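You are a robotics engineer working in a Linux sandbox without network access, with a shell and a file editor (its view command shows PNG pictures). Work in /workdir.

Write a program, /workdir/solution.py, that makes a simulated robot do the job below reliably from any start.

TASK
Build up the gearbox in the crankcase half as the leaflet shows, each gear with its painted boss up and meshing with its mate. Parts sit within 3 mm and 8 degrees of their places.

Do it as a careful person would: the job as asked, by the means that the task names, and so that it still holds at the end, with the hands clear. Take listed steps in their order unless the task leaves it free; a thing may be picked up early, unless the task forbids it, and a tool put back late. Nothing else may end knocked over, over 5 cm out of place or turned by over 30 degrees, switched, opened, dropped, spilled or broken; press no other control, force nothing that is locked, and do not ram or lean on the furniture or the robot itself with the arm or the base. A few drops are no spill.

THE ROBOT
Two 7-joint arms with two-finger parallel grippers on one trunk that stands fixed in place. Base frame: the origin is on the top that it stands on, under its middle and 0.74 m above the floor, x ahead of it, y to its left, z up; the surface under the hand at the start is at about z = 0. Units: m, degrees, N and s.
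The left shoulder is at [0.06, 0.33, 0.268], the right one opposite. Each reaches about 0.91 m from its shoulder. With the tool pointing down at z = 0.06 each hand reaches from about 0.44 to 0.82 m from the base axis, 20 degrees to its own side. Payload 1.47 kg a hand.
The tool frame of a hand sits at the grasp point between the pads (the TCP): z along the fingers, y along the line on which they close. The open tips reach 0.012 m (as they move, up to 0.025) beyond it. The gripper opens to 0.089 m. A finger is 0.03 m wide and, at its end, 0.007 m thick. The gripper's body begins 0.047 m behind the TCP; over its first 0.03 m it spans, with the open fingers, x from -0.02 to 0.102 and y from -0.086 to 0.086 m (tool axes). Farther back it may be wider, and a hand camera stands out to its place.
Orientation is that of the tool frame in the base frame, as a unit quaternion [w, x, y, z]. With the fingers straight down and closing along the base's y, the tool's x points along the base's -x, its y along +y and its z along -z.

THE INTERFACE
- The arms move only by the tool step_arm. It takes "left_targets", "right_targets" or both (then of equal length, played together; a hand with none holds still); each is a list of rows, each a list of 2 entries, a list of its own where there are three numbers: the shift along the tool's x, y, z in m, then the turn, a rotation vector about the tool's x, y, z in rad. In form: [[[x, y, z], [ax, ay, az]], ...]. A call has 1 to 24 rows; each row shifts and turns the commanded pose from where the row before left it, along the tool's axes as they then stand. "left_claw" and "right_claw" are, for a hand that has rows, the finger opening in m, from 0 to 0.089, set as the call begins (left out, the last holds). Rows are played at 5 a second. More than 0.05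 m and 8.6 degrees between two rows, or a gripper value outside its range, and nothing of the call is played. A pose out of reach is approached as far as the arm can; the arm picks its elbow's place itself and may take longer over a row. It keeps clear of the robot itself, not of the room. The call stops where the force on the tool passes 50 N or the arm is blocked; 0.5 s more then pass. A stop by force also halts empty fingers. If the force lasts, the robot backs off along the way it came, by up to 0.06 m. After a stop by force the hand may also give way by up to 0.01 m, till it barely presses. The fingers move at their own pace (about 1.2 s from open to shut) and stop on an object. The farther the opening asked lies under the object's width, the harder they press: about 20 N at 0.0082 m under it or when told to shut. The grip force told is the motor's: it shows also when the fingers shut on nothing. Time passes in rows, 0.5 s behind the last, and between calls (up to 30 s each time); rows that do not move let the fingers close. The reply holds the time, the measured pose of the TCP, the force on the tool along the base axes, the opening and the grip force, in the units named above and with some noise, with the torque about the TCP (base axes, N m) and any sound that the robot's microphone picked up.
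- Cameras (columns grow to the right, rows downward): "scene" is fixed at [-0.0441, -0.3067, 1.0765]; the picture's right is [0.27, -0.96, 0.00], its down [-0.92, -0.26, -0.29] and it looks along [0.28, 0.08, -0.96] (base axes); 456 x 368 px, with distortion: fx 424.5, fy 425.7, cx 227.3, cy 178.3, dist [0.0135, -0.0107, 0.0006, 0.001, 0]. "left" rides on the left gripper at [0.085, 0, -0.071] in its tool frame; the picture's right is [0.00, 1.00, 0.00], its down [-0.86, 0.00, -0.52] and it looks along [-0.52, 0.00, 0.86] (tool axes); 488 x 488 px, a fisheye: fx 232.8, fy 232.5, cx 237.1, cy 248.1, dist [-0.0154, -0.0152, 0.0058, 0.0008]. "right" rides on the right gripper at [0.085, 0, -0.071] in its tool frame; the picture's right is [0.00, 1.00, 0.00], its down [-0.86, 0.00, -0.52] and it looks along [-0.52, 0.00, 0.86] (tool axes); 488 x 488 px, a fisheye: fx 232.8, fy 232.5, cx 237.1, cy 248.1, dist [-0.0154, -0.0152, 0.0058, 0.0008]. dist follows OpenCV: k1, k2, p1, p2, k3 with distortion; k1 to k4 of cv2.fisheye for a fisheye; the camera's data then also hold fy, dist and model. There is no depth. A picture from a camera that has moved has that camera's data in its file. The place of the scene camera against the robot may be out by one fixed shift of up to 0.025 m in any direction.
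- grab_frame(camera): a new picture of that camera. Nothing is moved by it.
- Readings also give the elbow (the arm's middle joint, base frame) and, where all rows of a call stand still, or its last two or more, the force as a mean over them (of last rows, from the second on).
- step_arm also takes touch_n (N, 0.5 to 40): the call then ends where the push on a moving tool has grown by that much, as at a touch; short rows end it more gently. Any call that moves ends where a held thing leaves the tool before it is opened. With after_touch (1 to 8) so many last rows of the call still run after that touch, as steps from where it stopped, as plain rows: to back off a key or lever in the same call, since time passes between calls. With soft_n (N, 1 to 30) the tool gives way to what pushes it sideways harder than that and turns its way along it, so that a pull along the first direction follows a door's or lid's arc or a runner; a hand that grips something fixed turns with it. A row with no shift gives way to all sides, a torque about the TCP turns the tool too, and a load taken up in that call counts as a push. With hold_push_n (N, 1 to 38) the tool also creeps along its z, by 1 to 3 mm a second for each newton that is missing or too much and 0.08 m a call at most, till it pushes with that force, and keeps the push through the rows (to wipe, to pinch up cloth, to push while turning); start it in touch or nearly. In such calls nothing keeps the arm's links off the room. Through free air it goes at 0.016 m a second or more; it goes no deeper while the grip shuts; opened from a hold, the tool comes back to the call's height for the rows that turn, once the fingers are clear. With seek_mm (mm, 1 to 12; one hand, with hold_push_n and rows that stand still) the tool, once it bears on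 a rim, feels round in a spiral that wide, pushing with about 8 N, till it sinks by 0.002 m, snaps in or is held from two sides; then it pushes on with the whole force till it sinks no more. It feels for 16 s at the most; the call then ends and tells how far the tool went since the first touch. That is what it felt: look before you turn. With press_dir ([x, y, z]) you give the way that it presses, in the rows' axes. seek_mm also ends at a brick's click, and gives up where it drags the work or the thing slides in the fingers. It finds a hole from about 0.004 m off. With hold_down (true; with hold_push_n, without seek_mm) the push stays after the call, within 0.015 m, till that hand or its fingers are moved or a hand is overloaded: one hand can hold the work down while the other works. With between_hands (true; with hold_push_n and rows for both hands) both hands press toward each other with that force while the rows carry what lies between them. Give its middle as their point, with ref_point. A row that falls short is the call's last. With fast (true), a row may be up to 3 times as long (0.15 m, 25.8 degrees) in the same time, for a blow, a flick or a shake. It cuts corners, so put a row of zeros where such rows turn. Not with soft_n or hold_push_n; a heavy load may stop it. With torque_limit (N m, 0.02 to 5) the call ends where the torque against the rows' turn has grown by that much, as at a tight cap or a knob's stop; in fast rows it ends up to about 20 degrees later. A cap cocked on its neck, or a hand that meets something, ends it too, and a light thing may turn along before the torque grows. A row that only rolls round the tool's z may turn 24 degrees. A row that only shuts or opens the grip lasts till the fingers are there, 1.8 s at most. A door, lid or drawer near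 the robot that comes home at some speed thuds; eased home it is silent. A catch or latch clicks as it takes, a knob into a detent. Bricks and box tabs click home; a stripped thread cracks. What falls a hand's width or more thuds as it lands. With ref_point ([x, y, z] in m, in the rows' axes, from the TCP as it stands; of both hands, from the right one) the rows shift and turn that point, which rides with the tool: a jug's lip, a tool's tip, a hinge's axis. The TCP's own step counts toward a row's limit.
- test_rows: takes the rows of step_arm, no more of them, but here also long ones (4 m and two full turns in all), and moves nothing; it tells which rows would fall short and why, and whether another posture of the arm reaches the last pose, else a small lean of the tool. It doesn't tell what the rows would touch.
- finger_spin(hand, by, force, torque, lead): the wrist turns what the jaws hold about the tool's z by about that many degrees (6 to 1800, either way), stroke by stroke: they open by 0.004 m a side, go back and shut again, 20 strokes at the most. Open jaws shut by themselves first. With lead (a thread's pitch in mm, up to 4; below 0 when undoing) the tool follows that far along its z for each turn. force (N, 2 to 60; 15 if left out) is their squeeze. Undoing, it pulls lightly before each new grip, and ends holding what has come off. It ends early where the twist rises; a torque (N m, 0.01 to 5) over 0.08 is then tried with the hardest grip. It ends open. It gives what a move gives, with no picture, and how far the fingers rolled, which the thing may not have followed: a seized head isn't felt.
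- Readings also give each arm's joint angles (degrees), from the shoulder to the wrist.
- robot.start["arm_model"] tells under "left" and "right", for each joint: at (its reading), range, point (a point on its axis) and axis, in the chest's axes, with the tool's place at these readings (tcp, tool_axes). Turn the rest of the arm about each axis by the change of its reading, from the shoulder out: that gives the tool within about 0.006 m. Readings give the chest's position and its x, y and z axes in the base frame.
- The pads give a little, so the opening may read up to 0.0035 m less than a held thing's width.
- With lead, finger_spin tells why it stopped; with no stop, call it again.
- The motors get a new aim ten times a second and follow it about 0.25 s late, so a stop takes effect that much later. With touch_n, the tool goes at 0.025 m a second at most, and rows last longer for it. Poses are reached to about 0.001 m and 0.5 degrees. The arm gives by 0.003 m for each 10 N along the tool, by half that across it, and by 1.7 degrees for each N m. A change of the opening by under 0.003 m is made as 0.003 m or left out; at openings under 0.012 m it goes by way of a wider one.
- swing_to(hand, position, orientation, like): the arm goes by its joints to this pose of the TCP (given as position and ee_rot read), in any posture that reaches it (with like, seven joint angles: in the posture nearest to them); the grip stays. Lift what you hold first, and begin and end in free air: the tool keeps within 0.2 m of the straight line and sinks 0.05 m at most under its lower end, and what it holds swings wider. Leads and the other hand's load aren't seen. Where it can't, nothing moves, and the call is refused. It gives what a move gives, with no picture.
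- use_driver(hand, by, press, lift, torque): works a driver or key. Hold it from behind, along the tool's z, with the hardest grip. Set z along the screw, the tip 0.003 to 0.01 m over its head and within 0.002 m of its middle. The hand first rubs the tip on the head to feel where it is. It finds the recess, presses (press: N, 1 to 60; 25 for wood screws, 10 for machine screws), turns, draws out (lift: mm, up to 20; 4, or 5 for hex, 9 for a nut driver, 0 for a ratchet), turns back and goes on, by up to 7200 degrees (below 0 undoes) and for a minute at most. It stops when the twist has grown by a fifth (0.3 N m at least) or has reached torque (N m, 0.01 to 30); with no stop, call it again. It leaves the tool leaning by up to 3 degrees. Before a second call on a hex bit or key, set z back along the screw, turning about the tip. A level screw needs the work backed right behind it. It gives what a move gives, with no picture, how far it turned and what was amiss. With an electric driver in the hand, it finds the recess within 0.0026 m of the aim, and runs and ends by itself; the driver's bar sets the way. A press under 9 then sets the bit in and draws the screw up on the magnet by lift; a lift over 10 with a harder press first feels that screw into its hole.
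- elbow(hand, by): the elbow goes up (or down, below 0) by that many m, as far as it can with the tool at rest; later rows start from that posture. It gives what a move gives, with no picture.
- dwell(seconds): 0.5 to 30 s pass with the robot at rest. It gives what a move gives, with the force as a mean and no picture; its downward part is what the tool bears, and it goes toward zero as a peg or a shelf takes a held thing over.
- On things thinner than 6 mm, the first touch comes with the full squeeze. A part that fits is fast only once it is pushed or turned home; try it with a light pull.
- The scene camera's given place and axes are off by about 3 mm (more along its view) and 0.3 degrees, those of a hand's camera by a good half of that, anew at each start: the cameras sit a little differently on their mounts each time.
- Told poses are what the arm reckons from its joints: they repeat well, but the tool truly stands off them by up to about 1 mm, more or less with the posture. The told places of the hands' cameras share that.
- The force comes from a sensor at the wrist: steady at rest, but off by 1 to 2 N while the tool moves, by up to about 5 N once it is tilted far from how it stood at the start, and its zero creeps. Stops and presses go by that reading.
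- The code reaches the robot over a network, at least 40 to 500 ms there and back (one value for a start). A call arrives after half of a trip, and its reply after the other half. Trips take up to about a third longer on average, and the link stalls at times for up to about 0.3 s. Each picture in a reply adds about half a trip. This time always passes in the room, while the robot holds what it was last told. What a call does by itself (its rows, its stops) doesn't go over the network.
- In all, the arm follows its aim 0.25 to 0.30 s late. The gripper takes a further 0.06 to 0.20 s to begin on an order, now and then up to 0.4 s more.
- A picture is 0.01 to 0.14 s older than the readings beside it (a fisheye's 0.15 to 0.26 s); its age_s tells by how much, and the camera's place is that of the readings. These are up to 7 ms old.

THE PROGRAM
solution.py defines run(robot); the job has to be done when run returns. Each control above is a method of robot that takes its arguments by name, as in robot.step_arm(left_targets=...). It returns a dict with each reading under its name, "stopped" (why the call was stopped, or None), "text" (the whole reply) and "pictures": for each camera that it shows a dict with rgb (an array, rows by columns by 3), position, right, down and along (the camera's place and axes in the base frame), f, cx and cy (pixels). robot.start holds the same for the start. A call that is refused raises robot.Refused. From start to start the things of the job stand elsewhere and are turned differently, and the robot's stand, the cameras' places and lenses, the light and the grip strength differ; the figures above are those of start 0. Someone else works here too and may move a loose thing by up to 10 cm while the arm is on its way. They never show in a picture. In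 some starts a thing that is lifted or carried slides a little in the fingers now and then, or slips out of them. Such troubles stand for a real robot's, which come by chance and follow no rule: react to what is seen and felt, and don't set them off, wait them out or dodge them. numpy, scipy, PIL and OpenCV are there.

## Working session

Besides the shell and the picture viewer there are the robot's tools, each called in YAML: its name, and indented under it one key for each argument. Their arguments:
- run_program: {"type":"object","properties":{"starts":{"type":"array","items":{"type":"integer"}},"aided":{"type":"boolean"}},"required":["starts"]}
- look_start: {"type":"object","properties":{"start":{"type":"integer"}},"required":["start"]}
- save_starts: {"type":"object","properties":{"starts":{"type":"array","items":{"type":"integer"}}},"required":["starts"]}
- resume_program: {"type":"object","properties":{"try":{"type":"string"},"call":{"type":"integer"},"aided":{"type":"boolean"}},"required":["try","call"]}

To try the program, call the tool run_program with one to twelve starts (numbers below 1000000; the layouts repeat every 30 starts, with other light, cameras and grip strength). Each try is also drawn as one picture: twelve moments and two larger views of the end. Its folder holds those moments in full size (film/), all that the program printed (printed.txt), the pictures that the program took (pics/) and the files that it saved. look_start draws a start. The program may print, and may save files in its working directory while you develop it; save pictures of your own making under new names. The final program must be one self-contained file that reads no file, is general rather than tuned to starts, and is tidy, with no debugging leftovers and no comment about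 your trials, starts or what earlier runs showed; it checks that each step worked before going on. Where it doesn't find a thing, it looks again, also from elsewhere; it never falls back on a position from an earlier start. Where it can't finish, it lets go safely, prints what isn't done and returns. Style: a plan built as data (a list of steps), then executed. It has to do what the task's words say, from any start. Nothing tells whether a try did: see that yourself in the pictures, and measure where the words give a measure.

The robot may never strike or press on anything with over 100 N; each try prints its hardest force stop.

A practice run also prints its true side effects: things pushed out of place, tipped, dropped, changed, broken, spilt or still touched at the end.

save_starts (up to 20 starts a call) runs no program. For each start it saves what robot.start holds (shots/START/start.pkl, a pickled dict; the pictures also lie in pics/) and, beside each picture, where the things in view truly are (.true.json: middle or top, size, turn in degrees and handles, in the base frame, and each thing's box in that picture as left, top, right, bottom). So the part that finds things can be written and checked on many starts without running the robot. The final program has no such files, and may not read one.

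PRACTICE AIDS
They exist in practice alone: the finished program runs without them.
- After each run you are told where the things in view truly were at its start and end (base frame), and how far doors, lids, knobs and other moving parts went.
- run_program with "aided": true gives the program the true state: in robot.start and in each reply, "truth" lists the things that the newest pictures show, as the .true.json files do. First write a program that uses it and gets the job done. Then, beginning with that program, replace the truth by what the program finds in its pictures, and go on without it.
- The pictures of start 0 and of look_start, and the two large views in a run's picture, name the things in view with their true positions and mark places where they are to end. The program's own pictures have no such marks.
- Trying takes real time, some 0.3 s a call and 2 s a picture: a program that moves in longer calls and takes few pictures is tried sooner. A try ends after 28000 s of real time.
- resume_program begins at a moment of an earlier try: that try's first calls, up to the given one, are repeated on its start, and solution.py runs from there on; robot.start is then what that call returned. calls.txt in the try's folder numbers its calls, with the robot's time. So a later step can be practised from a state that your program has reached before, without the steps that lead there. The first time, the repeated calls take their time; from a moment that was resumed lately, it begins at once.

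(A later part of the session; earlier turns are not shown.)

```bash
cd /workdir && cat src/80_job.py x_trace.py
```

```text
# ---------------------------------------------------------------- fitting the parts

ATTEMPTS = 12
TAMPING_GAP = 20


class Fitter:
    """Carries out the plan's steps."""

    def __init__(self, bench):
        self.bench = bench

    def fit(self, step):
        """Fits one part, with fresh attempts after setbacks. Tells whether it sits."""
        self.bench.doubted.clear()
        for _ in range(ATTEMPTS):
            try:
                self.let_go()
                if part := self.recover(step) or self.advance(step):
                    self.confirm(step, part)
                    return True
            except Setback as setback:
                print(f"{step.name}: {setback}")
        return False

    def recover(self, step):
        """Looks for the parts that are missing. Gives the step's part if that turns out to be at its seat."""
        bench, home = self.bench, step.home(self.bench.case)
        missing = [part for part in bench.parts if not part.pose]
        for part in missing:
            while not part.pose and part.leads:
                bench.search_round(part.leads.pop(0))
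        for part in missing:
            if part.shape is step.shape and part.score < 0.6:
                rise, score = bench.look_at_seat(step, part)
                if score > max(SEATED + 0.01 * rise, part.score):
                    part.pose, part.score = home.shifted(rise * UP), score
                    return part
        if not bench.loose(step.shape):
            bench.search_all()
        return None

    def advance(self, step):
        """Makes one carry toward a step's end. Gives the part if it has been put in its seat."""
        home = step.handed_in(self.bench.case)
        carry = self.choose(step.shape, home)
        TRACE("carry", carry, carry.target is home)
        self.pick(carry)
        if carry.target is not home:
            return self.set_down(carry)
        self.insert(step, carry)
        return carry.part

    def choose(self, shape, home):
        """The next carry: the part to its seat if that can be done; else aside for a better grip, or what is in its way."""
        bench = self.bench
        parts = [part for part in bench.loose(shape) if norm((part.middle - home.at)[:2]) < 15] or bench.loose(shape)
        if not parts:
            raise Setback("it is nowhere to be seen")

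        def options(part, targets, bound, *but):
            if pinned(part, [other for other in bench.loose() if other not in (part, *but)]):
                return []
            return carries(part, targets, bench.arms, bench.solids(part, *but), bound)

        def direct(part, bound):
            return options(part, [home], bound)

        def aside(part, bound, blindly=False):
            found = [] if blindly else options(part, bench.free_places(part, np.eye(3)), bound)
            for other in bench.loose():
                if other is not part and norm(other.middle - part.middle) < 120:
                    if blindly or options(part, [home], bound, other):
                        found += options(other, bench.free_places(other, np.eye(3)), bound)
                        found += options(other, bench.free_places(other, other.pose.axes), bound)
            return found

        ways = [(way, bound) for bound in (AWKWARD, TOO_AWKWARD) for way in (direct, aside)]
        for way, bound in ways + [(partial(aside, blindly=True), TOO_AWKWARD)]:
            found = sorted((carry for part in parts for carry in way(part, bound)), key=lambda carry: carry.cost)
            if carry := next(filter(bench.can_reach, found[:12]), None):
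                return carry
        for part in parts:
            part.lose(part.middle)
        raise Setback("no grip on it is in reach")

    def pick(self, carry):
        """Looks at the part from two sides, grips it and lifts it."""
        bench, part, arm, shape, grip = self.bench, carry.part, carry.arm, carry.part.shape, carry.grip
        side = lean_and_side(carry.pick.axes)[1] - 80 * np.sign(arm.twist(carry.pick))
        overview = bench.view_from(arm, vec(*part.middle[:2], max(LOOK_HEIGHT - 40, part.solid.high[2] + 110)), side)
        if not bench.review([overview], part.middle):
            raise Setback("something is not where it was")
        bench.travel(arm, stood_off(carry.pick, part, grip.width), grip.width + PLAY)
        close_up = arm.look()
        pose, score = either_way(shape, carry.source, [overview, close_up], bench.solids(part))
        close_score = rate([Sight(shape, pose, close_up, bench.solids(part))], [pose])[0]
        TRACE("inspect", part, pose, score, close_score)
        if min(score, close_score + 0.1) < min(0.5, part.score - 0.15):
            part.lose(part.middle)
            raise Setback("it is not where it was")
        part.pose, part.score = pose, score
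        pick = moved_with(carry.pick, carry.source, pose, not shape.round)
        if norm(pose.at - carry.source.at) > 6 or between(pick.axis, carry.pick.axis) > 7:
            raise Setback("it lies otherwise than it seemed")
        self.grip(carry, pick)
        stopped = arm.move(arm.tool.shifted(25 * UP), 5, touch_n=10)
        carry.check()
        if stopped:
            arm.move(pick, 3, touch_n=4)
            self.release(carry)
            raise carry.mishap("it is caught on something")

    def grip(self, carry, pick):
        """Goes down over the part by feel, and shuts the fingers on it."""
        part, arm, grip = carry.part, carry.arm, carry.grip
        above = stood_off(pick, part, grip.width)
        arm.move(above.shifted(14 * pick.axis))
        arm.move(pick.shifted(grip.sink * pick.axis), 4, touch_n=4)
        if (pick.at - arm.tool.at) @ pick.axis > 2.5:
            arm.move(above, 10)
            raise carry.mishap("the fingers met something")
        arm.set_fingers(grip.width - grip.squeeze)
        TRACE("closed", arm, pick)
        if not arm.pinches(grip.width):
            arm.set_fingers(max(arm.gap, grip.width) + PLAY)
            arm.move(above, 10)
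            part.lose(part.middle)
            raise carry.mishap("the fingers did not close on it")
        carry.grasp(part.pose)

    def see_held(self, carry, view):
        """Measures how the part lies in the fingers, as it may have slid or swung. Tells whether it is made out."""
        shape, tool, solids = carry.part.shape, view.tool, self.bench.solids(carry.part)
        downs = [tool.axes @ unit(-UP @ pose.axes * (1, 0, 1)) for pose in (tool, carry.pick)]
        slips = list(itertools.product(downs, range(-3, MOST_SLIDE), (0, -5, 5, -11, 11, -18, 18, -26, 26, -35, 35, -45, 45)))
        expected, pinch = tool * carry.held, tool(carry.pinch)
        poses = [expected.turned(turn(tool.axes[:, 1], angle), pinch).shifted(slide * down) for down, slide, angle in slips]
        odds = np.array([0.002 * abs(slide) + 0.01 * np.sqrt(abs(angle)) for _, slide, angle in slips])
        pose = poses[(rate([Sight(shape, expected, view, solids)], poses) - odds).argmax()]
        sights = [Sight(shape, pose, view, solids)]
        pose, _ = fit_pose(sights, pose, (1, 0.3, 1, 0.5, 2, 0.1), axes=tool.axes)
        score = rate(sights, [pose])[0]
        TRACE("held", view, carry, pose, score)
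        if score > 0.38:
            carry.held = tool.inverse() * pose
        return score > 0.38

    def see_mouth(self, step, carry, view):
        """The part's pose at home and where it enters its seat, as a view from close by shows them."""
        bench = self.bench
        home = step.home(bench.case_in(view, carry.arm))
        mouth = at_height(home, step.mouth)
        for shaft in bench.parts:
            if shaft.shape is step.shaft:
                solids = bench.solids(shaft, carry.part) + [Part(step.shape, carry.pose).solid]
                pose, _ = fit_pose([Sight(shaft.shape, shaft.pose, view, solids)], shaft.pose, (1, 1, 0.01, 1, 1, 0.01))
                mouth = Pose(vec(*pose.along(shaft.shape.height)[:2], step.mouth), home.axes)
        TRACE("mouth", home.at - step.home(bench.case).at, mouth.at - at_height(home, step.mouth).at)
        return home, mouth

    def insert(self, step, carry):
        """Brings the part over its seat, aims by sight, lowers it by feel and lets go of it."""
        bench, arm, hover = self.bench, carry.arm, 20 if step.shaft else 30
        for _ in range(4):
            over = carry.placing(at_height(carry.target, step.mouth + hover))
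            toward_camera = unit((over(CAMERA_IN_TOOL) - carry.target.at) * (1, 1, 0))
            bench.travel(arm, over.shifted(-30 * toward_camera) if step.shaft else over)
            view = arm.look()
            if not self.see_held(carry, view):
                raise carry.mishap("it cannot be made out in the fingers")
            place, solids = carry.placing(carry.target), bench.solids(carry.part)
            if between(place.axis, over.axis) > 8 or gaps_along(solids, hand_points(carry.grip.width + PLAY), [place]).min() < -1.5:
                if not carry.divert([carry.target], solids):
                    raise carry.mishap("it has shifted too far in the fingers")
                continue
            home, mouth = self.see_mouth(step, carry, view)
            arm.move(at_height(carry.placing(mouth), max(arm.tool.at[2], carry.placing(mouth).at[2] + 14)))
            if self.lower(step, carry, mouth, home):
                carry.part.pose = home
                return self.release(carry)
            arm.move(arm.tool.shifted((step.mouth + hover - carry.pose.at[2]) * UP), 5, touch_n=15)
            carry.check()
        raise carry.mishap("it does not go in")

    def lower(self, step, carry, mouth, home):
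        """Lowers the part till it bears; feels for the hole on a rim, and turns a gear till its teeth mesh."""
        arm, depth = carry.arm, step.mouth - step.foot

        def left():
            carry.check()
            return carry.pose.at[2] - step.foot

        if not arm.move(carry.placing(mouth.shifted(6 * UP)), 5, touch_n=4):
            way = straight(arm.tool, carry.placing(mouth.shifted(-min(6, depth) * UP)), 4)
            way += straight(way[-1], carry.placing(home.shifted(-2 * UP)), 5)
            arm.play(arm.rows(way), touch_n=3)
        TRACE("down", carry, left())
        if left() > depth - 3:
            arm.press(3)
        if left() > depth - min(3, depth / 4):
            arm.press(5, seek_mm=3)
            TRACE("seek", carry, left())
        if 10 < left() < depth - 2:
            arm.move(arm.tool.shifted(-(left() + 2) * UP), 5, touch_n=6)
            TRACE("on", carry, left())
        for sense in (1, -1, -1, 1) if step.shaft and step.shape.teeth else ():
            if 3 < left() < depth - 10:
                arm.press(3, [arm.tool.turned(turn(UP, sense * angle), carry.pose.at) for angle in range(2, 25, 2)])
                TRACE("twist", carry, left())
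        if step.tamped:
            return left() < depth + 4
        arm.press(step.push)
        TRACE("push", carry, left())
        if left() > 2:
            self.see_held(carry, arm.look())
        return left() < 0.6 * depth

    def release(self, carry):
        """Opens the fingers and draws them off the part."""
        arm = carry.arm
        arm.set_fingers(carry.grip.width + PLAY)
        arm.carry = None
        arm.move(stood_off(arm.tool, carry.part, carry.grip.width), 10)

    def tamp(self, step):
        """Pushes a part home with the finger tips, after rubbing it round if it stands proud."""
        bench, top = self.bench, step.home(self.bench.case).along(step.shape.height + tip_reach(TAMPING_GAP))
        arm = min(bench.arms, key=lambda arm: norm(arm.tool.at - top))
        home = upright_tool(top, lean_and_side(arm.tool.axes)[1])
        bench.travel(arm, home.shifted(16 * UP), TAMPING_GAP)
        arm.move(home.shifted(-2 * UP), 3, touch_n=3)
        TRACE("tamp", arm.tool.at - top)
        if arm.tool.at[2] > top[2] + 1.5:
            arm.press(4, [arm.tool.shifted(2 * np.sin(np.radians(angle / 4)) * heading(angle)) for angle in range(30, 721, 30)])
        arm.press(step.push)
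        TRACE("tamp", arm.tool.at - top)
        arm.move(home.shifted(30 * UP))

    def confirm(self, step, part):
        """Checks by sight that the part sits at home."""
        if step.tamped:
            self.tamp(step)
        rise, score = self.bench.look_at_seat(step, part)
        if score < SEATED + 0.01 * max(rise - 4, 0):
            part.lose(part.middle)
            raise Setback("it is not to be seen at its seat")
        part.seated = rise < 4
        part.pose, part.score = step.home(self.bench.case).shifted(0 if part.seated else rise * UP), score
        if not part.seated:
            raise Setback(f"it stands {rise} mm proud")

    def set_down(self, carry):
        """Puts the part down at its target, by feel."""
        arm = carry.arm
        self.bench.travel(arm, carry.placing(carry.target.shifted(30 * UP)))
        self.see_held(carry, arm.look())
        arm.move(at_height(carry.placing(carry.target), max(arm.tool.at[2], carry.placing(carry.target).at[2] + 14)))
        if not arm.move(carry.placing(carry.target.shifted(5 * UP)), 5, touch_n=4):
            arm.move(carry.placing(carry.target.shifted(-4 * UP)), 1.5, touch_n=2)
        carry.check()
        carry.part.pose = carry.target
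        carry.part.mishaps.clear()
        self.release(carry)

    def let_go(self):
        """Puts aside what a hand still holds after a setback: upright if it can, else as it lay."""
        for carry in [arm.carry for arm in self.bench.arms if arm.carry]:
            carry.check()
            solids = self.bench.solids(carry.part)
            if not any(carry.divert(self.bench.free_places(carry.part, axes), solids) for axes in (np.eye(3), carry.source.axes)):
                carry.target, carry.place = carry.source, carry.pick
            self.set_down(carry)

    def finish(self):
        """Leaves the hands empty and clear of the work."""
        for _ in range(3):
            try:
                self.let_go()
                for arm in self.bench.arms:
                    self.bench.travel(arm, arm.rest)
                return
            except Setback as setback:
                print(setback)


def stood_off(tool, part, opening):
    """The tool drawn back along itself till the finger tips are well clear of a part."""
    return tool.shifted((tool.local(part.pose(part.shape.skin))[:, 2].min() - tip_reach(opening) - 22) * tool.axis)


def run(robot):
    bench = Bench(robot)
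    fitter, undone = Fitter(bench), list(PLAN)
    try:
        bench.survey()
        while undone and fitter.fit(undone[0]):
            undone.pop(0)
    except Setback as setback:
        print(setback)
    fitter.finish()
    print("Not done: " + ", ".join(step.name for step in undone) if undone else "The gearbox is built up.")


# ======== dev tracing
import pickle as _pk, time as _tm, builtins as _bi
np.set_printoptions(precision=2,suppress=True,linewidth=200)
_NAMES={s.shape:s.name.split("'s ")[-1].replace('far ','').replace('near ','') for s in PLAN}
_OUT=[];_EV=[]
def _p(*a):_OUT.append(' '.join(map(str,a)))
def print(*a):_p('>>>',f'[{len(_R.log)}]',*a);_bi.print(f'[{len(_R.log)}]',*a)
class _Rec:
    def __init__(s,r):s.r=r;s.start=r.start;s.Refused=r.Refused;s.log=[];s.t=0;s.truth=None
    def __getattr__(s,n):
        f=getattr(s.r,n)
        def g(**k):
            try:r=f(**k)
            except s.Refused as e:s.log.append((n,k,str(e)));_p('    REFUSED',n,str(e)[:200]);raise
            s.t=r.get('time_s',s.t)
            if n=='grab_frame':s.truth=r.get('truth')
            s.log.append((n,k,{a:b for a,b in r.items() if a!='truth' or n=='grab_frame'}))
            if r.get('stopped') and 'as much as was asked' not in r['stopped']:_p('    !',len(s.log),r['stopped'][:110])
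            if n=='test_rows' and 'short' in r['text']:_p('    test:',r['text'][:200])
            snd=[l for l in r.get('text','').split('\n') if 'sound' in l or 'heard' in l or 'microphone' in l]
            if snd:_p('    snd',len(s.log),snd[0][:100])
            return r
        return g
def _true(shape,near):
    key=_NAMES[shape].split();c=[t for t in (_R.truth or []) if all(k in t['name'] for k in key)]
    if not c:return ''
    t=min(c,key=lambda t:norm(1000*vec(*t['centre'])-near));return f"true d{(near-1000*vec(*t['centre'])).round(1)} t{t['tilt']}"
_P=lambda p:None if p is None else (p.at.copy(),p.axes.copy())
def _ev(tag,part,**k):
    b=_F.bench
    _EV.append(dict(k=len(_R.log),tag=tag,i=b.parts.index(part),name=_NAMES[part.shape],case=_P(b.case),parts=[(_P(p.pose),p.seated) for p in b.parts],mounts={a.side:(a.mount.copy(),a.white.copy()) for a in b.arms},**k))
def TRACE(tag,*a):
    h=f'  [{len(_R.log)}] {tag}'
    if tag=='carry':
        c=a[0];g=c.grip;_p(f"== {h} t{_R.t:.0f} {_NAMES[c.part.shape]} {'seat' if a[1] else 'ASIDE '+str(c.target.at.round())} {c.arm.side} cost {c.cost:.1f} grip {g.height},{g.tilt},{g.short},{g.roll} at {c.part.middle.round()} tilt {between(c.source.axis,UP):.0f} twist {c.arm.twist(c.pick):.0f}>{c.arm.twist(c.place):.0f}")
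    elif tag=='offers':pass
    elif tag=='review':
        if a[1]<.5:_p(h,_NAMES[a[0].shape],f'{a[1]:.2f}/{a[0].score:.2f}');_ev(tag,a[0])
    elif tag=='inspect':p,q,sc,cs=a;m=q.along(p.shape.height/2);_p(h,(m-p.middle).round(1),f'tilt {between(q.axis,UP):.1f} score {sc:.2f} {cs:.2f} was {p.score:.2f}',_true(p.shape,m));_ev(tag,p,pose=_P(q))
    elif tag=='closed':_p(h,f"gap {a[0].gap:.1f} force {a[0].read('finger_force')} off {a[1].local(a[0].tool.at).round(1)}")
    elif tag=='held':
        v,c,q,sc=a;sh=c.part.shape;a0=c.held;a1=v.tool.inverse()*q
        _p(h,(a1.along(sh.height/2)-a0.along(sh.height/2)).round(1),f'tilt {between(a0.axis,a1.axis):.1f} sc {sc:.2f}',_true(sh,q.along(sh.height/2)));_ev(tag,c.part,held=_P(a0),pose=_P(q),pick=_P(c.pick),grip=vars(c.grip))
    elif tag in('down','seek','on','twist','push'):c=a[0];_p(h,f'left {a[1]:.1f} F',c.arm.read('contact_force'),'xy',(c.pose.at[:2]-c.target.at[:2]).round(1))
    elif tag=='seat':
        v,st,p,r,m,sh=a;k=m.argmax();home=st.home(_F.bench.case)
        _p(h,f'rise {r[k]} sc {m[k]:.2f} at0 {m[:7].max():.2f} share {sh:.2f}',_true(st.shape,home.along(st.shape.height/2)));_ev(tag,p,step=PLAN.index(st))
    else:_p(h,*[np.round(x,2) if isinstance(x,(float,np.ndarray)) else x for x in a])
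_run=run;_Fi=Fitter.__init__
def _init(s,b):
    global _F;_F=s;_Fi(s,b)
Fitter.__init__=_init
_loc=Bench.locate
def _locate(s,h,v):
    was=[p for p in s.parts if not p.pose];r=_loc(s,h,v)
    _p(f'  [{len(_R.log)}] locate','; '.join(f"{_NAMES[p.shape]} {p.score:.2f}"+(f" {p.middle.round()} t{between(p.pose.axis,UP):.0f} {_true(p.shape,p.middle)}" if len(was)<5 else '') if p.pose else 'MISSING '+_NAMES[p.shape] for p in was if len(was)<5 or p.score<.6))
    if was:_ev('locate',was[0],was=[s.parts.index(p) for p in was],views=len(v))
    return r
Bench.locate=_locate
_sa=Bench.search_all
def _search_all(s):
    _search_all.n+=1
    if _search_all.n>1:raise StopIteration
    _sa(s)
Bench.search_all=_search_all
def run(robot):
    global _R;_R=_Rec(robot);t=_tm.process_time()
    _search_all.n=0
    try:_run(_R)
    except StopIteration:print('dev stop')
    finally:
        print('sim',round(_R.t),'cpu',round(_tm.process_time()-t))
        if type(robot).__name__!='Replay':
            _pk.dump((robot.start,_R.log),open('log.pkl','wb'));_pk.dump(_EV,open('events.pkl','wb'));open('trace.txt','w').write('\n'.join(_OUT)+'\n')
```

```bash
cd /workdir && cat src/10_view.py src/20_fit.py src/25_case.py src/30_shapes.py
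```

```text
# ---------------------------------------------------------------- cameras

CAMERA_IN_TOOL = vec(85, 0, -70.5)

# Each tint covers a stretch of the plane of log(red / green) and log(blue / green). The last two are background.
GREY, RED, YELLOW, BLUE, ORANGE, BACKGROUND = range(6)
TINT_STRETCHES = np.array([((0, 0.06), (0.05, -0.05)), ((0.42, -0.03), (1.2, -0.1)), ((0.1, -0.46), (0.2, -1.5)),
                           ((-0.07, 0.28), (-0.6, 0.75)), ((0.26, -0.12), (0.55, -0.42)),
                           ((0.17, -0.24), (0.26, -0.32)), ((-0.16, -0.11), (-0.35, -0.2))], np.float32)
TINT_WIDTHS = np.float32([0.08, 0.06, 0.06, 0.06, 0.04, 0.035, 0.035])
# How much each tint seen (columns) speaks for the one expected (rows). Bare steel may mirror wood or brass.
TINT_SUPPORT = np.float32([(1, -1, -0.4, -1, 0.2, 0.2), (0, 1, -1, -1, 0.5, 0), (0, -1, 1, -1, 0, 0.1),
                           (0, -1, -1, 1, -1, 0), (0, 0.5, -0.5, -1, 1, 0.1), (0, 0, 0, 0, 0.2, 1)])


class View:
    """A picture of a hand's fisheye camera, with the place from which it was taken."""

    def __init__(self, picture, tool, gap):
        self.smooth = cv2.GaussianBlur(np.asarray(picture["rgb"])[..., :3].astype(np.float32), (0, 0), 0.6)
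        axes = np.array([picture["right"], picture["down"], picture["along"]], float).T
        self.told = Pose(1000 * np.array(picture["position"], float), Rotation.from_matrix(axes).as_matrix())
        self.pose = self.told
        self.focal = vec(picture["f"], picture["fy"])
        self.centre = vec(picture["cx"], picture["cy"])
        self.lens = [float(k) for k in picture["dist"]]
        self.tool = tool
        self.gap = gap
        self.free = self.free_pixels()

    def free_pixels(self):
        """Where the picture shows the room rather than the lens' rim or the hand itself."""
        free = np.zeros(self.smooth.shape[:2], np.uint8)
        cv2.circle(free, tuple(self.centre.astype(int).tolist()), int(1.07 * self.focal[0]), 1, -1)
        for low, high in hand_boxes(self.gap)[:-CAMERA_BOXES]:
            corners = self.tool(corners_of(low, high))
            cv2.fillConvexPoly(free, cv2.convexHull(self.project(corners).astype(np.int32)), 0)
        return cv2.erode(free, np.ones((3, 3), np.uint8), borderValue=0) > 0

    @cached_property
    def tints(self):
        """For each pixel, how likely it is to be of each tint."""
        logs = np.log(self.smooth + 4)
        chroma = (logs[..., ::2] - logs[..., 1:2])[..., None, :] - TINT_STRETCHES[:, 0]
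        run = TINT_STRETCHES[:, 1] - TINT_STRETCHES[:, 0]
        share = np.clip((chroma * run).sum(-1) / (run ** 2).sum(-1), 0, 1)
        likeness = (1 + (norm(chroma - share[..., None] * run) / TINT_WIDTHS) ** 2) ** -2
        likeness[..., BACKGROUND] += likeness[..., -1]
        return likeness[..., :-1] / likeness[..., :-1].sum(-1, keepdims=True)

    @cached_property
    def grain(self):
        """For each pixel, the doubled angle across its edge, as a vector that is the longer the clearer the edge."""
        down, right = np.gradient(np.sqrt(self.smooth), axis=(0, 1))
        doubled = np.stack([(right ** 2 - down ** 2).mean(2), (2 * right * down).mean(2)], -1)
        energy = (right ** 2 + down ** 2).mean(2)
        return doubled / (0.6 * energy + 0.4 * cv2.dilate(energy, np.ones((5, 5), np.uint8)) + 0.02)[..., None]

    @cached_property
    def broad_grain(self):
        return 1.4 * cv2.GaussianBlur(self.grain, (0, 0), 2)

    def cells(self, pixels):
        """The rows and columns of the nearest pixels."""
        whole = np.clip(pixels + 0.5, 0, len(self.free) - 1).astype(np.intp)
        return whole[..., 1], whole[..., 0]

    def shows(self, pixels):
        return self.free[self.cells(pixels)]

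    def mounted(self, mount, white=1):
        """This view corrected for a colour cast and a mount: shift and turn in its own axes, shift in the base's."""
        view = copy.copy(self)
        view.smooth = self.smooth / np.float32(white)
        view.pose = (self.told * Pose(mount[:3], turn(mount[3:6]))).shifted(mount[6:])
        return view

    def stretch(self, angle):
        square = angle * angle
        k1, k2, k3, k4 = self.lens
        return 1 + square * (k1 + square * (k2 + square * (k3 + square * k4)))

    def project(self, points):
        local = self.pose.local(points)
        off_axis = np.hypot(local[..., 0], local[..., 1]) + 1e-9
        angle = np.minimum(np.arctan2(off_axis, local[..., 2]), 1.5)
        return self.centre + self.focal * local[..., :2] * (angle * self.stretch(angle) / off_axis)[..., None]


# ---------------------------------------------------------------- fitting edges

@dataclass(eq=False)
class Edges:
    """Points on edges, with the edges' directions. Polarity is 1 where the left side is the brighter, 0 if unknown."""
    points: np.ndarray
    tangents: np.ndarray
    polarity: np.ndarray

    def placed(self, pose):
        return Edges(pose(self.points), self.tangents @ pose.axes.T, self.polarity)

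    def only(self, kept):
        return Edges(self.points[kept], self.tangents[kept], self.polarity[kept])


def joined(pieces):
    return Edges(*(np.concatenate([getattr(piece, name) for piece in pieces])
                   for name in ("points", "tangents", "polarity")))


def arc(centre, radius, polarity=0, first=0, last=360, pitch=2.0):
    count = max(6, int(np.radians(last - first) * radius / pitch))
    angles = np.radians(first + (last - first) * (np.arange(count) + 0.5) / count)
    outward = np.stack([np.cos(angles), np.sin(angles), 0 * angles], 1)
    return Edges(centre + radius * outward, np.cross(UP, outward), np.full(count, polarity))


def line(a, b, polarity=0, pitch=2.0):
    count = max(1, int(norm(b - a) / pitch))
    share = (np.arange(count)[:, None] + 0.5) / count
    return Edges(a + share * (b - a), np.tile(unit(b - a), (count, 1)), np.full(count, polarity))


def polygon(corners, polarity=0, pitch=2.0):
    return joined([line(a, b, polarity, pitch) for a, b in zip(corners, np.roll(corners, -1, 0))])


def sample(image, pixels):
    """An image's values at an array of pixel places of any shape."""
    flat = pixels.reshape(-1, 2).astype(np.float32)
    padded = np.zeros((len(flat) // 512 + 1, 512, 2), np.float32)
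    padded.reshape(-1, 2)[:len(flat)] = flat
    values = cv2.remap(image, padded, None, cv2.INTER_LINEAR)
    return values.reshape(-1, *image.shape[2:])[:len(flat)].reshape(pixels.shape[:-1] + image.shape[2:])


def seek_edges(view, edges, reach):
    """Seeks each edge in the picture, within a reach in pixels.

    Gives how far off it is found, how fast a shift of its point would make up for that, and how clear it is.
    """
    pixels = view.project(edges.points)
    along = unit(view.project(edges.points + 0.1 * edges.tangents) - pixels)
    across = np.stack([along[:, 1], -along[:, 0]], 1)
    steps = np.arange(-reach - 0.75, reach + 0.76, 0.25)
    track = pixels[:, None] + steps[:, None] * across[:, None]
    profile = sum(sample(view.smooth, track + side * along[:, None]) for side in (-1, 0, 1)) / 3
    rise, steps = profile[:, 4:] - profile[:, :-4], steps[2:-2]
    polarity = edges.polarity[:, None]
    strength = np.where(polarity == 0, norm(rise) / np.sqrt(3), np.maximum(rise.mean(2) * polarity, 0))
    before, here, after = strength[:, :-2], strength[:, 1:-1], strength[:, 2:]
    merit = np.sqrt(here) * ((here >= before) & (here > after)) * np.exp(-0.5 * (steps[1:-1] / reach) ** 2)
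    best = np.arange(len(pixels)), merit.argmax(1)
    before, here, after = before[best], here[best], after[best]
    offset = steps[1:-1][best[1]] + 0.25 * np.clip(0.5 * (before - after) / (before - 2 * here + after - 1e-9), -1, 1)
    clearness = np.clip((here - 2) / 8, 0, 1) * (merit[best] > 0) * view.shows(pixels)
    slope = np.stack([((view.project(edges.points + 0.1 * axis) - pixels) * across).sum(1) for axis in np.eye(3)], 1)
    return offset, 10 * slope, clearness


def robust_step(slopes, offsets, weights, reach, stiffness, strain):
    """The change of the unknowns that best makes up the offsets, against springs that are strained already."""
    step = np.zeros(slopes.shape[1])
    for softness in (2, 1, 1, 1):
        weighted = slopes.T * (weights / (1 + (4 * (offsets - slopes @ step) / (reach * softness)) ** 2))
        step = np.linalg.solve(weighted @ slopes + stiffness, weighted @ offsets - stiffness @ strain)
    return step


def rigid_slopes(slope, points, about):
    """Slopes by a body's shift and by its turn about a point."""
    return np.hstack([slope, np.radians(np.cross(points - about, slope))])


# ---------------------------------------------------------------- the crankcase half
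# Its frame stands on the bench's surface under the main shaft's seat; the lay shaft's seat lies toward -y.

MAIN_SEAT, LAY_SEAT = vec(0, 0, 56), vec(0, -42, 56)
DRUM_BOSS, KICK_BOSS = vec(60, -18.2, 56), vec(-12, -100.2, 56)
NEAR_LUG, FAR_LUG = vec(-74.4, -108.5, 58), vec(74.2, 87.6, 58)
SLOT = vec(-56, -7, 50)
CRANK_BOSS = vec(-4, 76, 48)
BOLT_LUGS = [vec(x, y, 58) for x, y in ((91.5, 27.35), (93.5, -66.6), (36.5, -129.1), (-58.1, -121.7),
                                        (-85.5, -3.5), (-64.5, 109.4), (11.6, 132.3))]
RIM = np.array([(100, -22), (98, -50), (91, -72), (62, -106), (30, -131), (0, -136), (-30, -133), (-58, -120),
                (-73, -90), (-80, -50), (-83, 0), (-81, 60), (-75, 90), (-62, 110), (-30, 124), (10, 130), (38, 126),
                (56, 113), (66, 88), (68, 62), (75, 42), (89, 26), (97, 5)], float)
RIM_TOP, WALL, CASE_FLOOR = 58, 6, 30
CASE_POSTS = ([(MAIN_SEAT, 25), (LAY_SEAT, 25), (DRUM_BOSS, 14), (KICK_BOSS, 14), (CRANK_BOSS, 34),
               (NEAR_LUG, 10.6), (FAR_LUG, 10.6)] + [(lug, 7) for lug in BOLT_LUGS])

# As (x, x, y, y, top): the board that the case is fixed on, with the shafts' rack, the washers' rail and the holders
# of the strainer and of the dowels; then the case's stand, the web between its seats and the strainer's pocket.
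WOODEN_BLOCKS = [(-180.5, 129, -412, 387, 12), (74, 110.5, 162.5, 363, 35), (-75, -67, 165, 280, 20),
                 (-136, -114, -256, -198, 22), (-138, -114, -367, -287, 20)]
CASE_BLOCKS = [(-75, 75, -134, 111, 20), (-25, 25, -42, 0, 56), (-63, -49, -34, 20, 50)]


def tub_distance(points):
    flat = np.stack([outline_distance(points, RIM), points[..., 2]], -1)
    return np.minimum(box_distance(flat, vec(-WALL, 0), vec(0, RIM_TOP)),
                      box_distance(flat, vec(-999, 0), vec(0, CASE_FLOOR)))


def rectangle(centre, half_x, half_y):
    return centre + np.array([(1, 1, 0), (-1, 1, 0), (-1, -1, 0), (1, -1, 0)]) * (half_x, half_y, 0)


def case_edges():
    """The edges of the machined faces, which are brighter than what lies round them."""
    pieces = [arc(MAIN_SEAT, 25, 1, 0, 180), arc(LAY_SEAT, 25, 1, 180, 360),
              line(LAY_SEAT + 25 * EAST, MAIN_SEAT + 25 * EAST, 1),
              line(MAIN_SEAT - 25 * EAST, LAY_SEAT - 25 * EAST, 1),
              polygon(rectangle(SLOT, 7.1, 27.1), 1), polygon(rectangle(SLOT, 2.7, 22.3), -1),
              arc(CRANK_BOSS, 34, 1)]
    for seat in MAIN_SEAT, LAY_SEAT:
        pieces += [arc(seat, 17.7, -1), arc(seat - 6 * UP, 7.5, -1)]
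    for boss, bore in (DRUM_BOSS, 6.4), (KICK_BOSS, 7.4):
        pieces += [arc(boss, 14, 1), arc(boss, bore, -1)]
    for lug, radius, bore in [(NEAR_LUG, 10.6, 5.3), (FAR_LUG, 10.6, 5.3)] + [(lug, 7, 2.4) for lug in BOLT_LUGS]:
        outward = azimuth(lug * (2, 1, 0))
        pieces += [arc(lug, radius, 1, outward - 80, outward + 80), arc(lug, bore, -1)]
    return joined(pieces)


CASE_EDGES = case_edges()


def spot_case(views):
    """Tries the case's edges at every place and turn in front of the robot, on level copies of the pictures."""
    pitch, half = 2.0, 75
    grid = np.stack(np.meshgrid(np.arange(0, 700, pitch), np.arange(-650, 650, pitch), [57.0], indexing="ij"), -1)[:, :, 0]
    slope = 0
    for view in views:
        pixels = view.project(grid)
        level = cv2.GaussianBlur(sample(view.smooth.mean(2), pixels), (0, 0), 1)
        rise = np.stack(np.gradient(level), -1)
        slope = slope + rise / (norm(rise)[..., None] + 3) * view.shows(pixels)[..., None]
    slope = cv2.GaussianBlur(slope.astype(np.float32), (0, 0), 0.7)
    found = []
    for angle in range(0, 360, 2):
        edges = CASE_EDGES.placed(Pose(np.zeros(3), turn(UP, angle)))
        pattern = np.zeros((2 * half + 1, 2 * half + 1, 2), np.float32)
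        cells = tuple(np.round(edges.points[:, :2] / pitch + half).astype(int).T)
        pattern[cells] = np.cross(UP, edges.tangents)[:, :2] * edges.polarity[:, None]
        match = cv2.matchTemplate(slope, pattern, cv2.TM_CCORR)
        row, column = np.unravel_index(match.argmax(), match.shape)
        found.append((match.max() / len(edges.points), angle, row + half, column + half))
    score, angle, row, column = max(found)
    return Pose(grid[row, column] * (1, 1, 0), turn(UP, angle)), score


def fit_case(case, views, mount, mount_spread, reaches=(5, 3, 2, 1.5, 1.5)):
    """Fits the case's pose and a camera's mount to pictures. Also gives the share of the edges that agree."""
    stiffness = np.diag(np.concatenate([vec(20, 20, 0.01, 0.001, 0.001, 20), np.repeat(mount_spread, 3)]) ** -2)
    given, mount = mount, mount.copy()
    for reach in reaches:
        edges, rows = CASE_EDGES.placed(case), []
        for view in views:
            view = view.mounted(mount)
            offset, slope, clearness = seek_edges(view, edges, reach)
            by_camera = -rigid_slopes(slope, edges.points, view.pose.at).reshape(-1, 3) @ view.pose.axes
            rows.append((np.hstack([rigid_slopes(slope, edges.points, case.at), by_camera.reshape(-1, 6)]),
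                         offset, clearness))
        slopes, offsets, weights = map(np.concatenate, zip(*rows))
        step = robust_step(slopes, offsets, weights, reach, stiffness, np.concatenate([np.zeros(6), (mount - given)[:6]]))
        case = Pose(case.at + step[:3] * (1, 1, 0), turn(UP, step[5]) @ case.axes)
        mount[:6] += step[6:]
    return case, mount, np.mean(weights * (abs(offsets) < 0.6))


def white_of(case, views):
    """A camera's colour cast, from the case's bare faces."""
    faces = case(joined([arc(MAIN_SEAT, 21.5, 0, 0, 180), arc(LAY_SEAT, 21.5, 0, 180, 360),
                         arc(DRUM_BOSS, 10), arc(KICK_BOSS, 10.5)]).points)
    colour = np.median(np.concatenate([sample(view.smooth, view.project(faces)) for view in views]), 0)
    return colour / colour.mean()


# ---------------------------------------------------------------- the parts' shapes
# A part's frame has its origin in the middle of its foot, and z along its axis.

MODULE = 1.75


class Shape:
    """What a part looks like: its edges, points in layers from its core to its surround, and whence each is seen."""
    teeth = 0

    def prepare(self, edges, directions):
        self.edges, self.directions = edges, directions
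        cloud = np.random.default_rng(0).uniform(self.low - 8, self.high + 8, (50000, 3))
        depth = self.distance(cloud)
        skin = cloud[(depth > -1.5) & (depth < -0.5)]
        self.skin = skin[self.tint(skin) >= 0][:300]
        self.skin_tint = self.tint(self.skin)
        self.halo = cloud[(depth > 2) & (depth < 4)][:300]
        self.core = cloud[depth < max(-4.5, 0.6 * depth.min())][:60]
        self.bulk = cloud[depth < 0, 2].mean()
        self.reversible = self.distance(self.skin * (1, 1, -1) + self.height * UP).max() < 0
        self.surround = cloud[(depth > 5) & (depth < 8)][:200]
        march = np.concatenate([np.arange(0, 10, 0.75), np.arange(10, 100, 2)])[:, None, None]

        def nearest(points, steps):
            return np.array([self.distance(points + steps * way).min(0) for way in directions])

        self.edge_seen = (nearest(edges.points, march[1:]) > -0.25) & (abs(directions @ edges.tangents.T) < 0.97)
        self.skin_seen = nearest(self.skin, march[4:]) > 0.3
        self.halo_seen = np.minimum(nearest(self.halo, march), nearest(self.halo, -march)) > 1.5


class Turned(Shape):
    """A part made on a lathe: sections (low, high, radius, tint) and painted rings (height, inner, outer, tint).

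    One section may be rough, with teeth or a spring in place of clean edges. A chamfer is (depth, width).
    """
    round = True

    def __init__(self, sections, bore=0.0, rings=(), rough=None, teeth=0, chamfer=(0, 0)):
        self.sections, self.bore, self.rings, self.teeth = sections, bore, rings, teeth
        self.height = sections[-1][1]
        self.radius = max(section[2] for section in sections)
        self.low, self.high = vec(-self.radius, -self.radius, 0), vec(self.radius, self.radius, self.height)
        self.rough = None if rough is None else sections[rough]
        pitch = 1.0 if self.radius < 6 else 2.0
        plain = [section for section in sections if section is not self.rough]
        depth, width = chamfer
        circles = {(np.clip(z, depth, self.height - depth), round(radius)): radius
                   for low, high, radius, _ in plain for z in (low, high)}
        if width:
            circles |= {(0, 0): sections[0][2] - width, (self.height, 0): sections[-1][2] - width}
        circles |= {(z, round(radius)): radius for z, inner, outer, _ in rings for radius in (inner, outer)}
        circles |= {(z, 0): bore for z in (0, self.height) if bore}
        pieces = [arc(z * UP, radius, pitch=pitch) for (z, _), radius in circles.items()]
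        pieces += [line(vec(0, side * radius, low), vec(0, side * radius, high), pitch=pitch)
                   for low, high, radius, _ in plain for side in (-1, 1) if high - low > 3]
        slants = np.radians(np.arange(3, 180, 6))
        self.prepare(joined(pieces), np.stack([np.sin(slants), 0 * slants, np.cos(slants)], 1))

    def distance(self, points):
        flat = np.stack([np.hypot(points[..., 0], points[..., 1]), points[..., 2]], -1)
        return np.min([box_distance(flat, vec(self.bore or -radius, low), vec(radius, high))
                       for low, high, radius, _ in self.sections], 0)

    def lowest(self, axes):
        """How far above the foot the lowest point lies, in an attitude."""
        level = np.hypot(*axes[2, :2])
        return min(z * axes[2, 2] - radius * level for low, high, radius, _ in self.sections for z in (low, high))

    def tint(self, points):
        """The tint at points of the skin; none (-1) in the bore, among the teeth and where paint ends."""
        radial, height = norm(points[:, :2]), points[:, 2]
        tints = np.full(len(points), GREY)
        for low, high, _, tint in self.sections:
            tints[(height > low) & (height < high)] = tint
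        for z, inner, outer, tint in self.rings:
            tints[(abs(height - z) < 3.5) & (radial > inner - 1) & (radial < outer + 2)] = -1
            tints[(abs(height - z) < 1.6) & (radial > inner + 0.5) & (radial < outer - 0.5)] = tint
        in_bore = (radial < self.bore + 1.5) & (abs(height - self.height / 2) < self.height / 2 - 1.5) & (self.bore > 0)
        return np.where(in_bore | (radial > self.radius - 3) & (self.teeth > 0), -1, tints)

    @staticmethod
    def facing(axes, toward):
        """The same axis, with x turned toward a direction."""
        side = unit(np.cross(axes[..., 2], toward + 1e-6))
        return np.stack([np.cross(side, axes[..., 2]), side, axes[..., 2]], -1)


class Plate(Shape):
    """A flat frame, long along x and thin along y, round a window of brass gauze."""
    round = False

    def __init__(self, length, thickness, height, border):
        self.height, self.radius, self.border = height, length / 2, border
        self.low, self.high = vec(-length / 2, -thickness / 2, 0), vec(length / 2, thickness / 2, height)
        corners = corners_of(self.low, self.high)
        pieces = [line(a, b) for a, b in itertools.combinations(corners, 2) if np.sum(a != b) == 1]
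        ways = np.array([way for way in itertools.product((-1, -0.3, 0.3, 1), repeat=3) if 1 in np.abs(way)])
        self.prepare(joined(pieces), unit(ways))

    def distance(self, points):
        return box_distance(points, self.low, self.high)

    def lowest(self, axes):
        return (corners_of(self.low, self.high) @ axes[2]).min()

    def tint(self, points):
        return np.where(box_distance(points[:, ::2], self.low[::2], self.high[::2]) < -self.border, YELLOW, GREY)

    @staticmethod
    def facing(axes, toward):
        return axes


def gear(teeth, paint):
    tip = MODULE * (teeth / 2 + 1)
    ring = [(8.5, 12, min(16.6, tip - 4.5), paint)] if teeth > 17 else []
    return Turned([(0, 8.5, tip, GREY), (8.5, 12, 12, GREY), (12, 16.2, 12.2, paint)], 7.7, ring, 0, teeth)


BEARING = Turned([(0, 11, 17.2, GREY)], 7.6, [(z, 10.5, 14.5, ORANGE) for z in (0, 11)])
MAIN_SHAFT = Turned([(0, 23, 7.3, GREY), (23, 33, 14, GREY), (33, 40.5, 10, GREY), (40.5, 103.3, 7.3, GREY)],
                    rough=1, teeth=14, chamfer=(1.3, 1.3))
LAY_SHAFT = Turned([(0, 23, 7.3, GREY), (23, 25, 9.7, GREY), (25, 103.3, 7.3, GREY)], chamfer=(1.3, 1.3))
WASHER = Turned([(0, 2, 13.4, GREY)], 7.9)
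DRUM = Turned([(0, 18, 6, GREY), (18, 80, 17.1, GREY), (80, 92.3, 5.8, GREY)], chamfer=(0.8, 0.8))
SPINDLE = Turned([(0, 17.5, 6.8, GREY), (17.5, 22.5, 13.5, YELLOW), (22.5, 46, 12.4, GREY), (46, 50.3, 14, YELLOW),
                  (50.3, 88.4, 6.8, GREY)], rough=2, chamfer=(0.8, 0.8))
DOWEL = Turned([(0, 20, 5, GREY)], chamfer=(0.8, 2))
STRAINER = Plate(44, 5, 34, 4)
```

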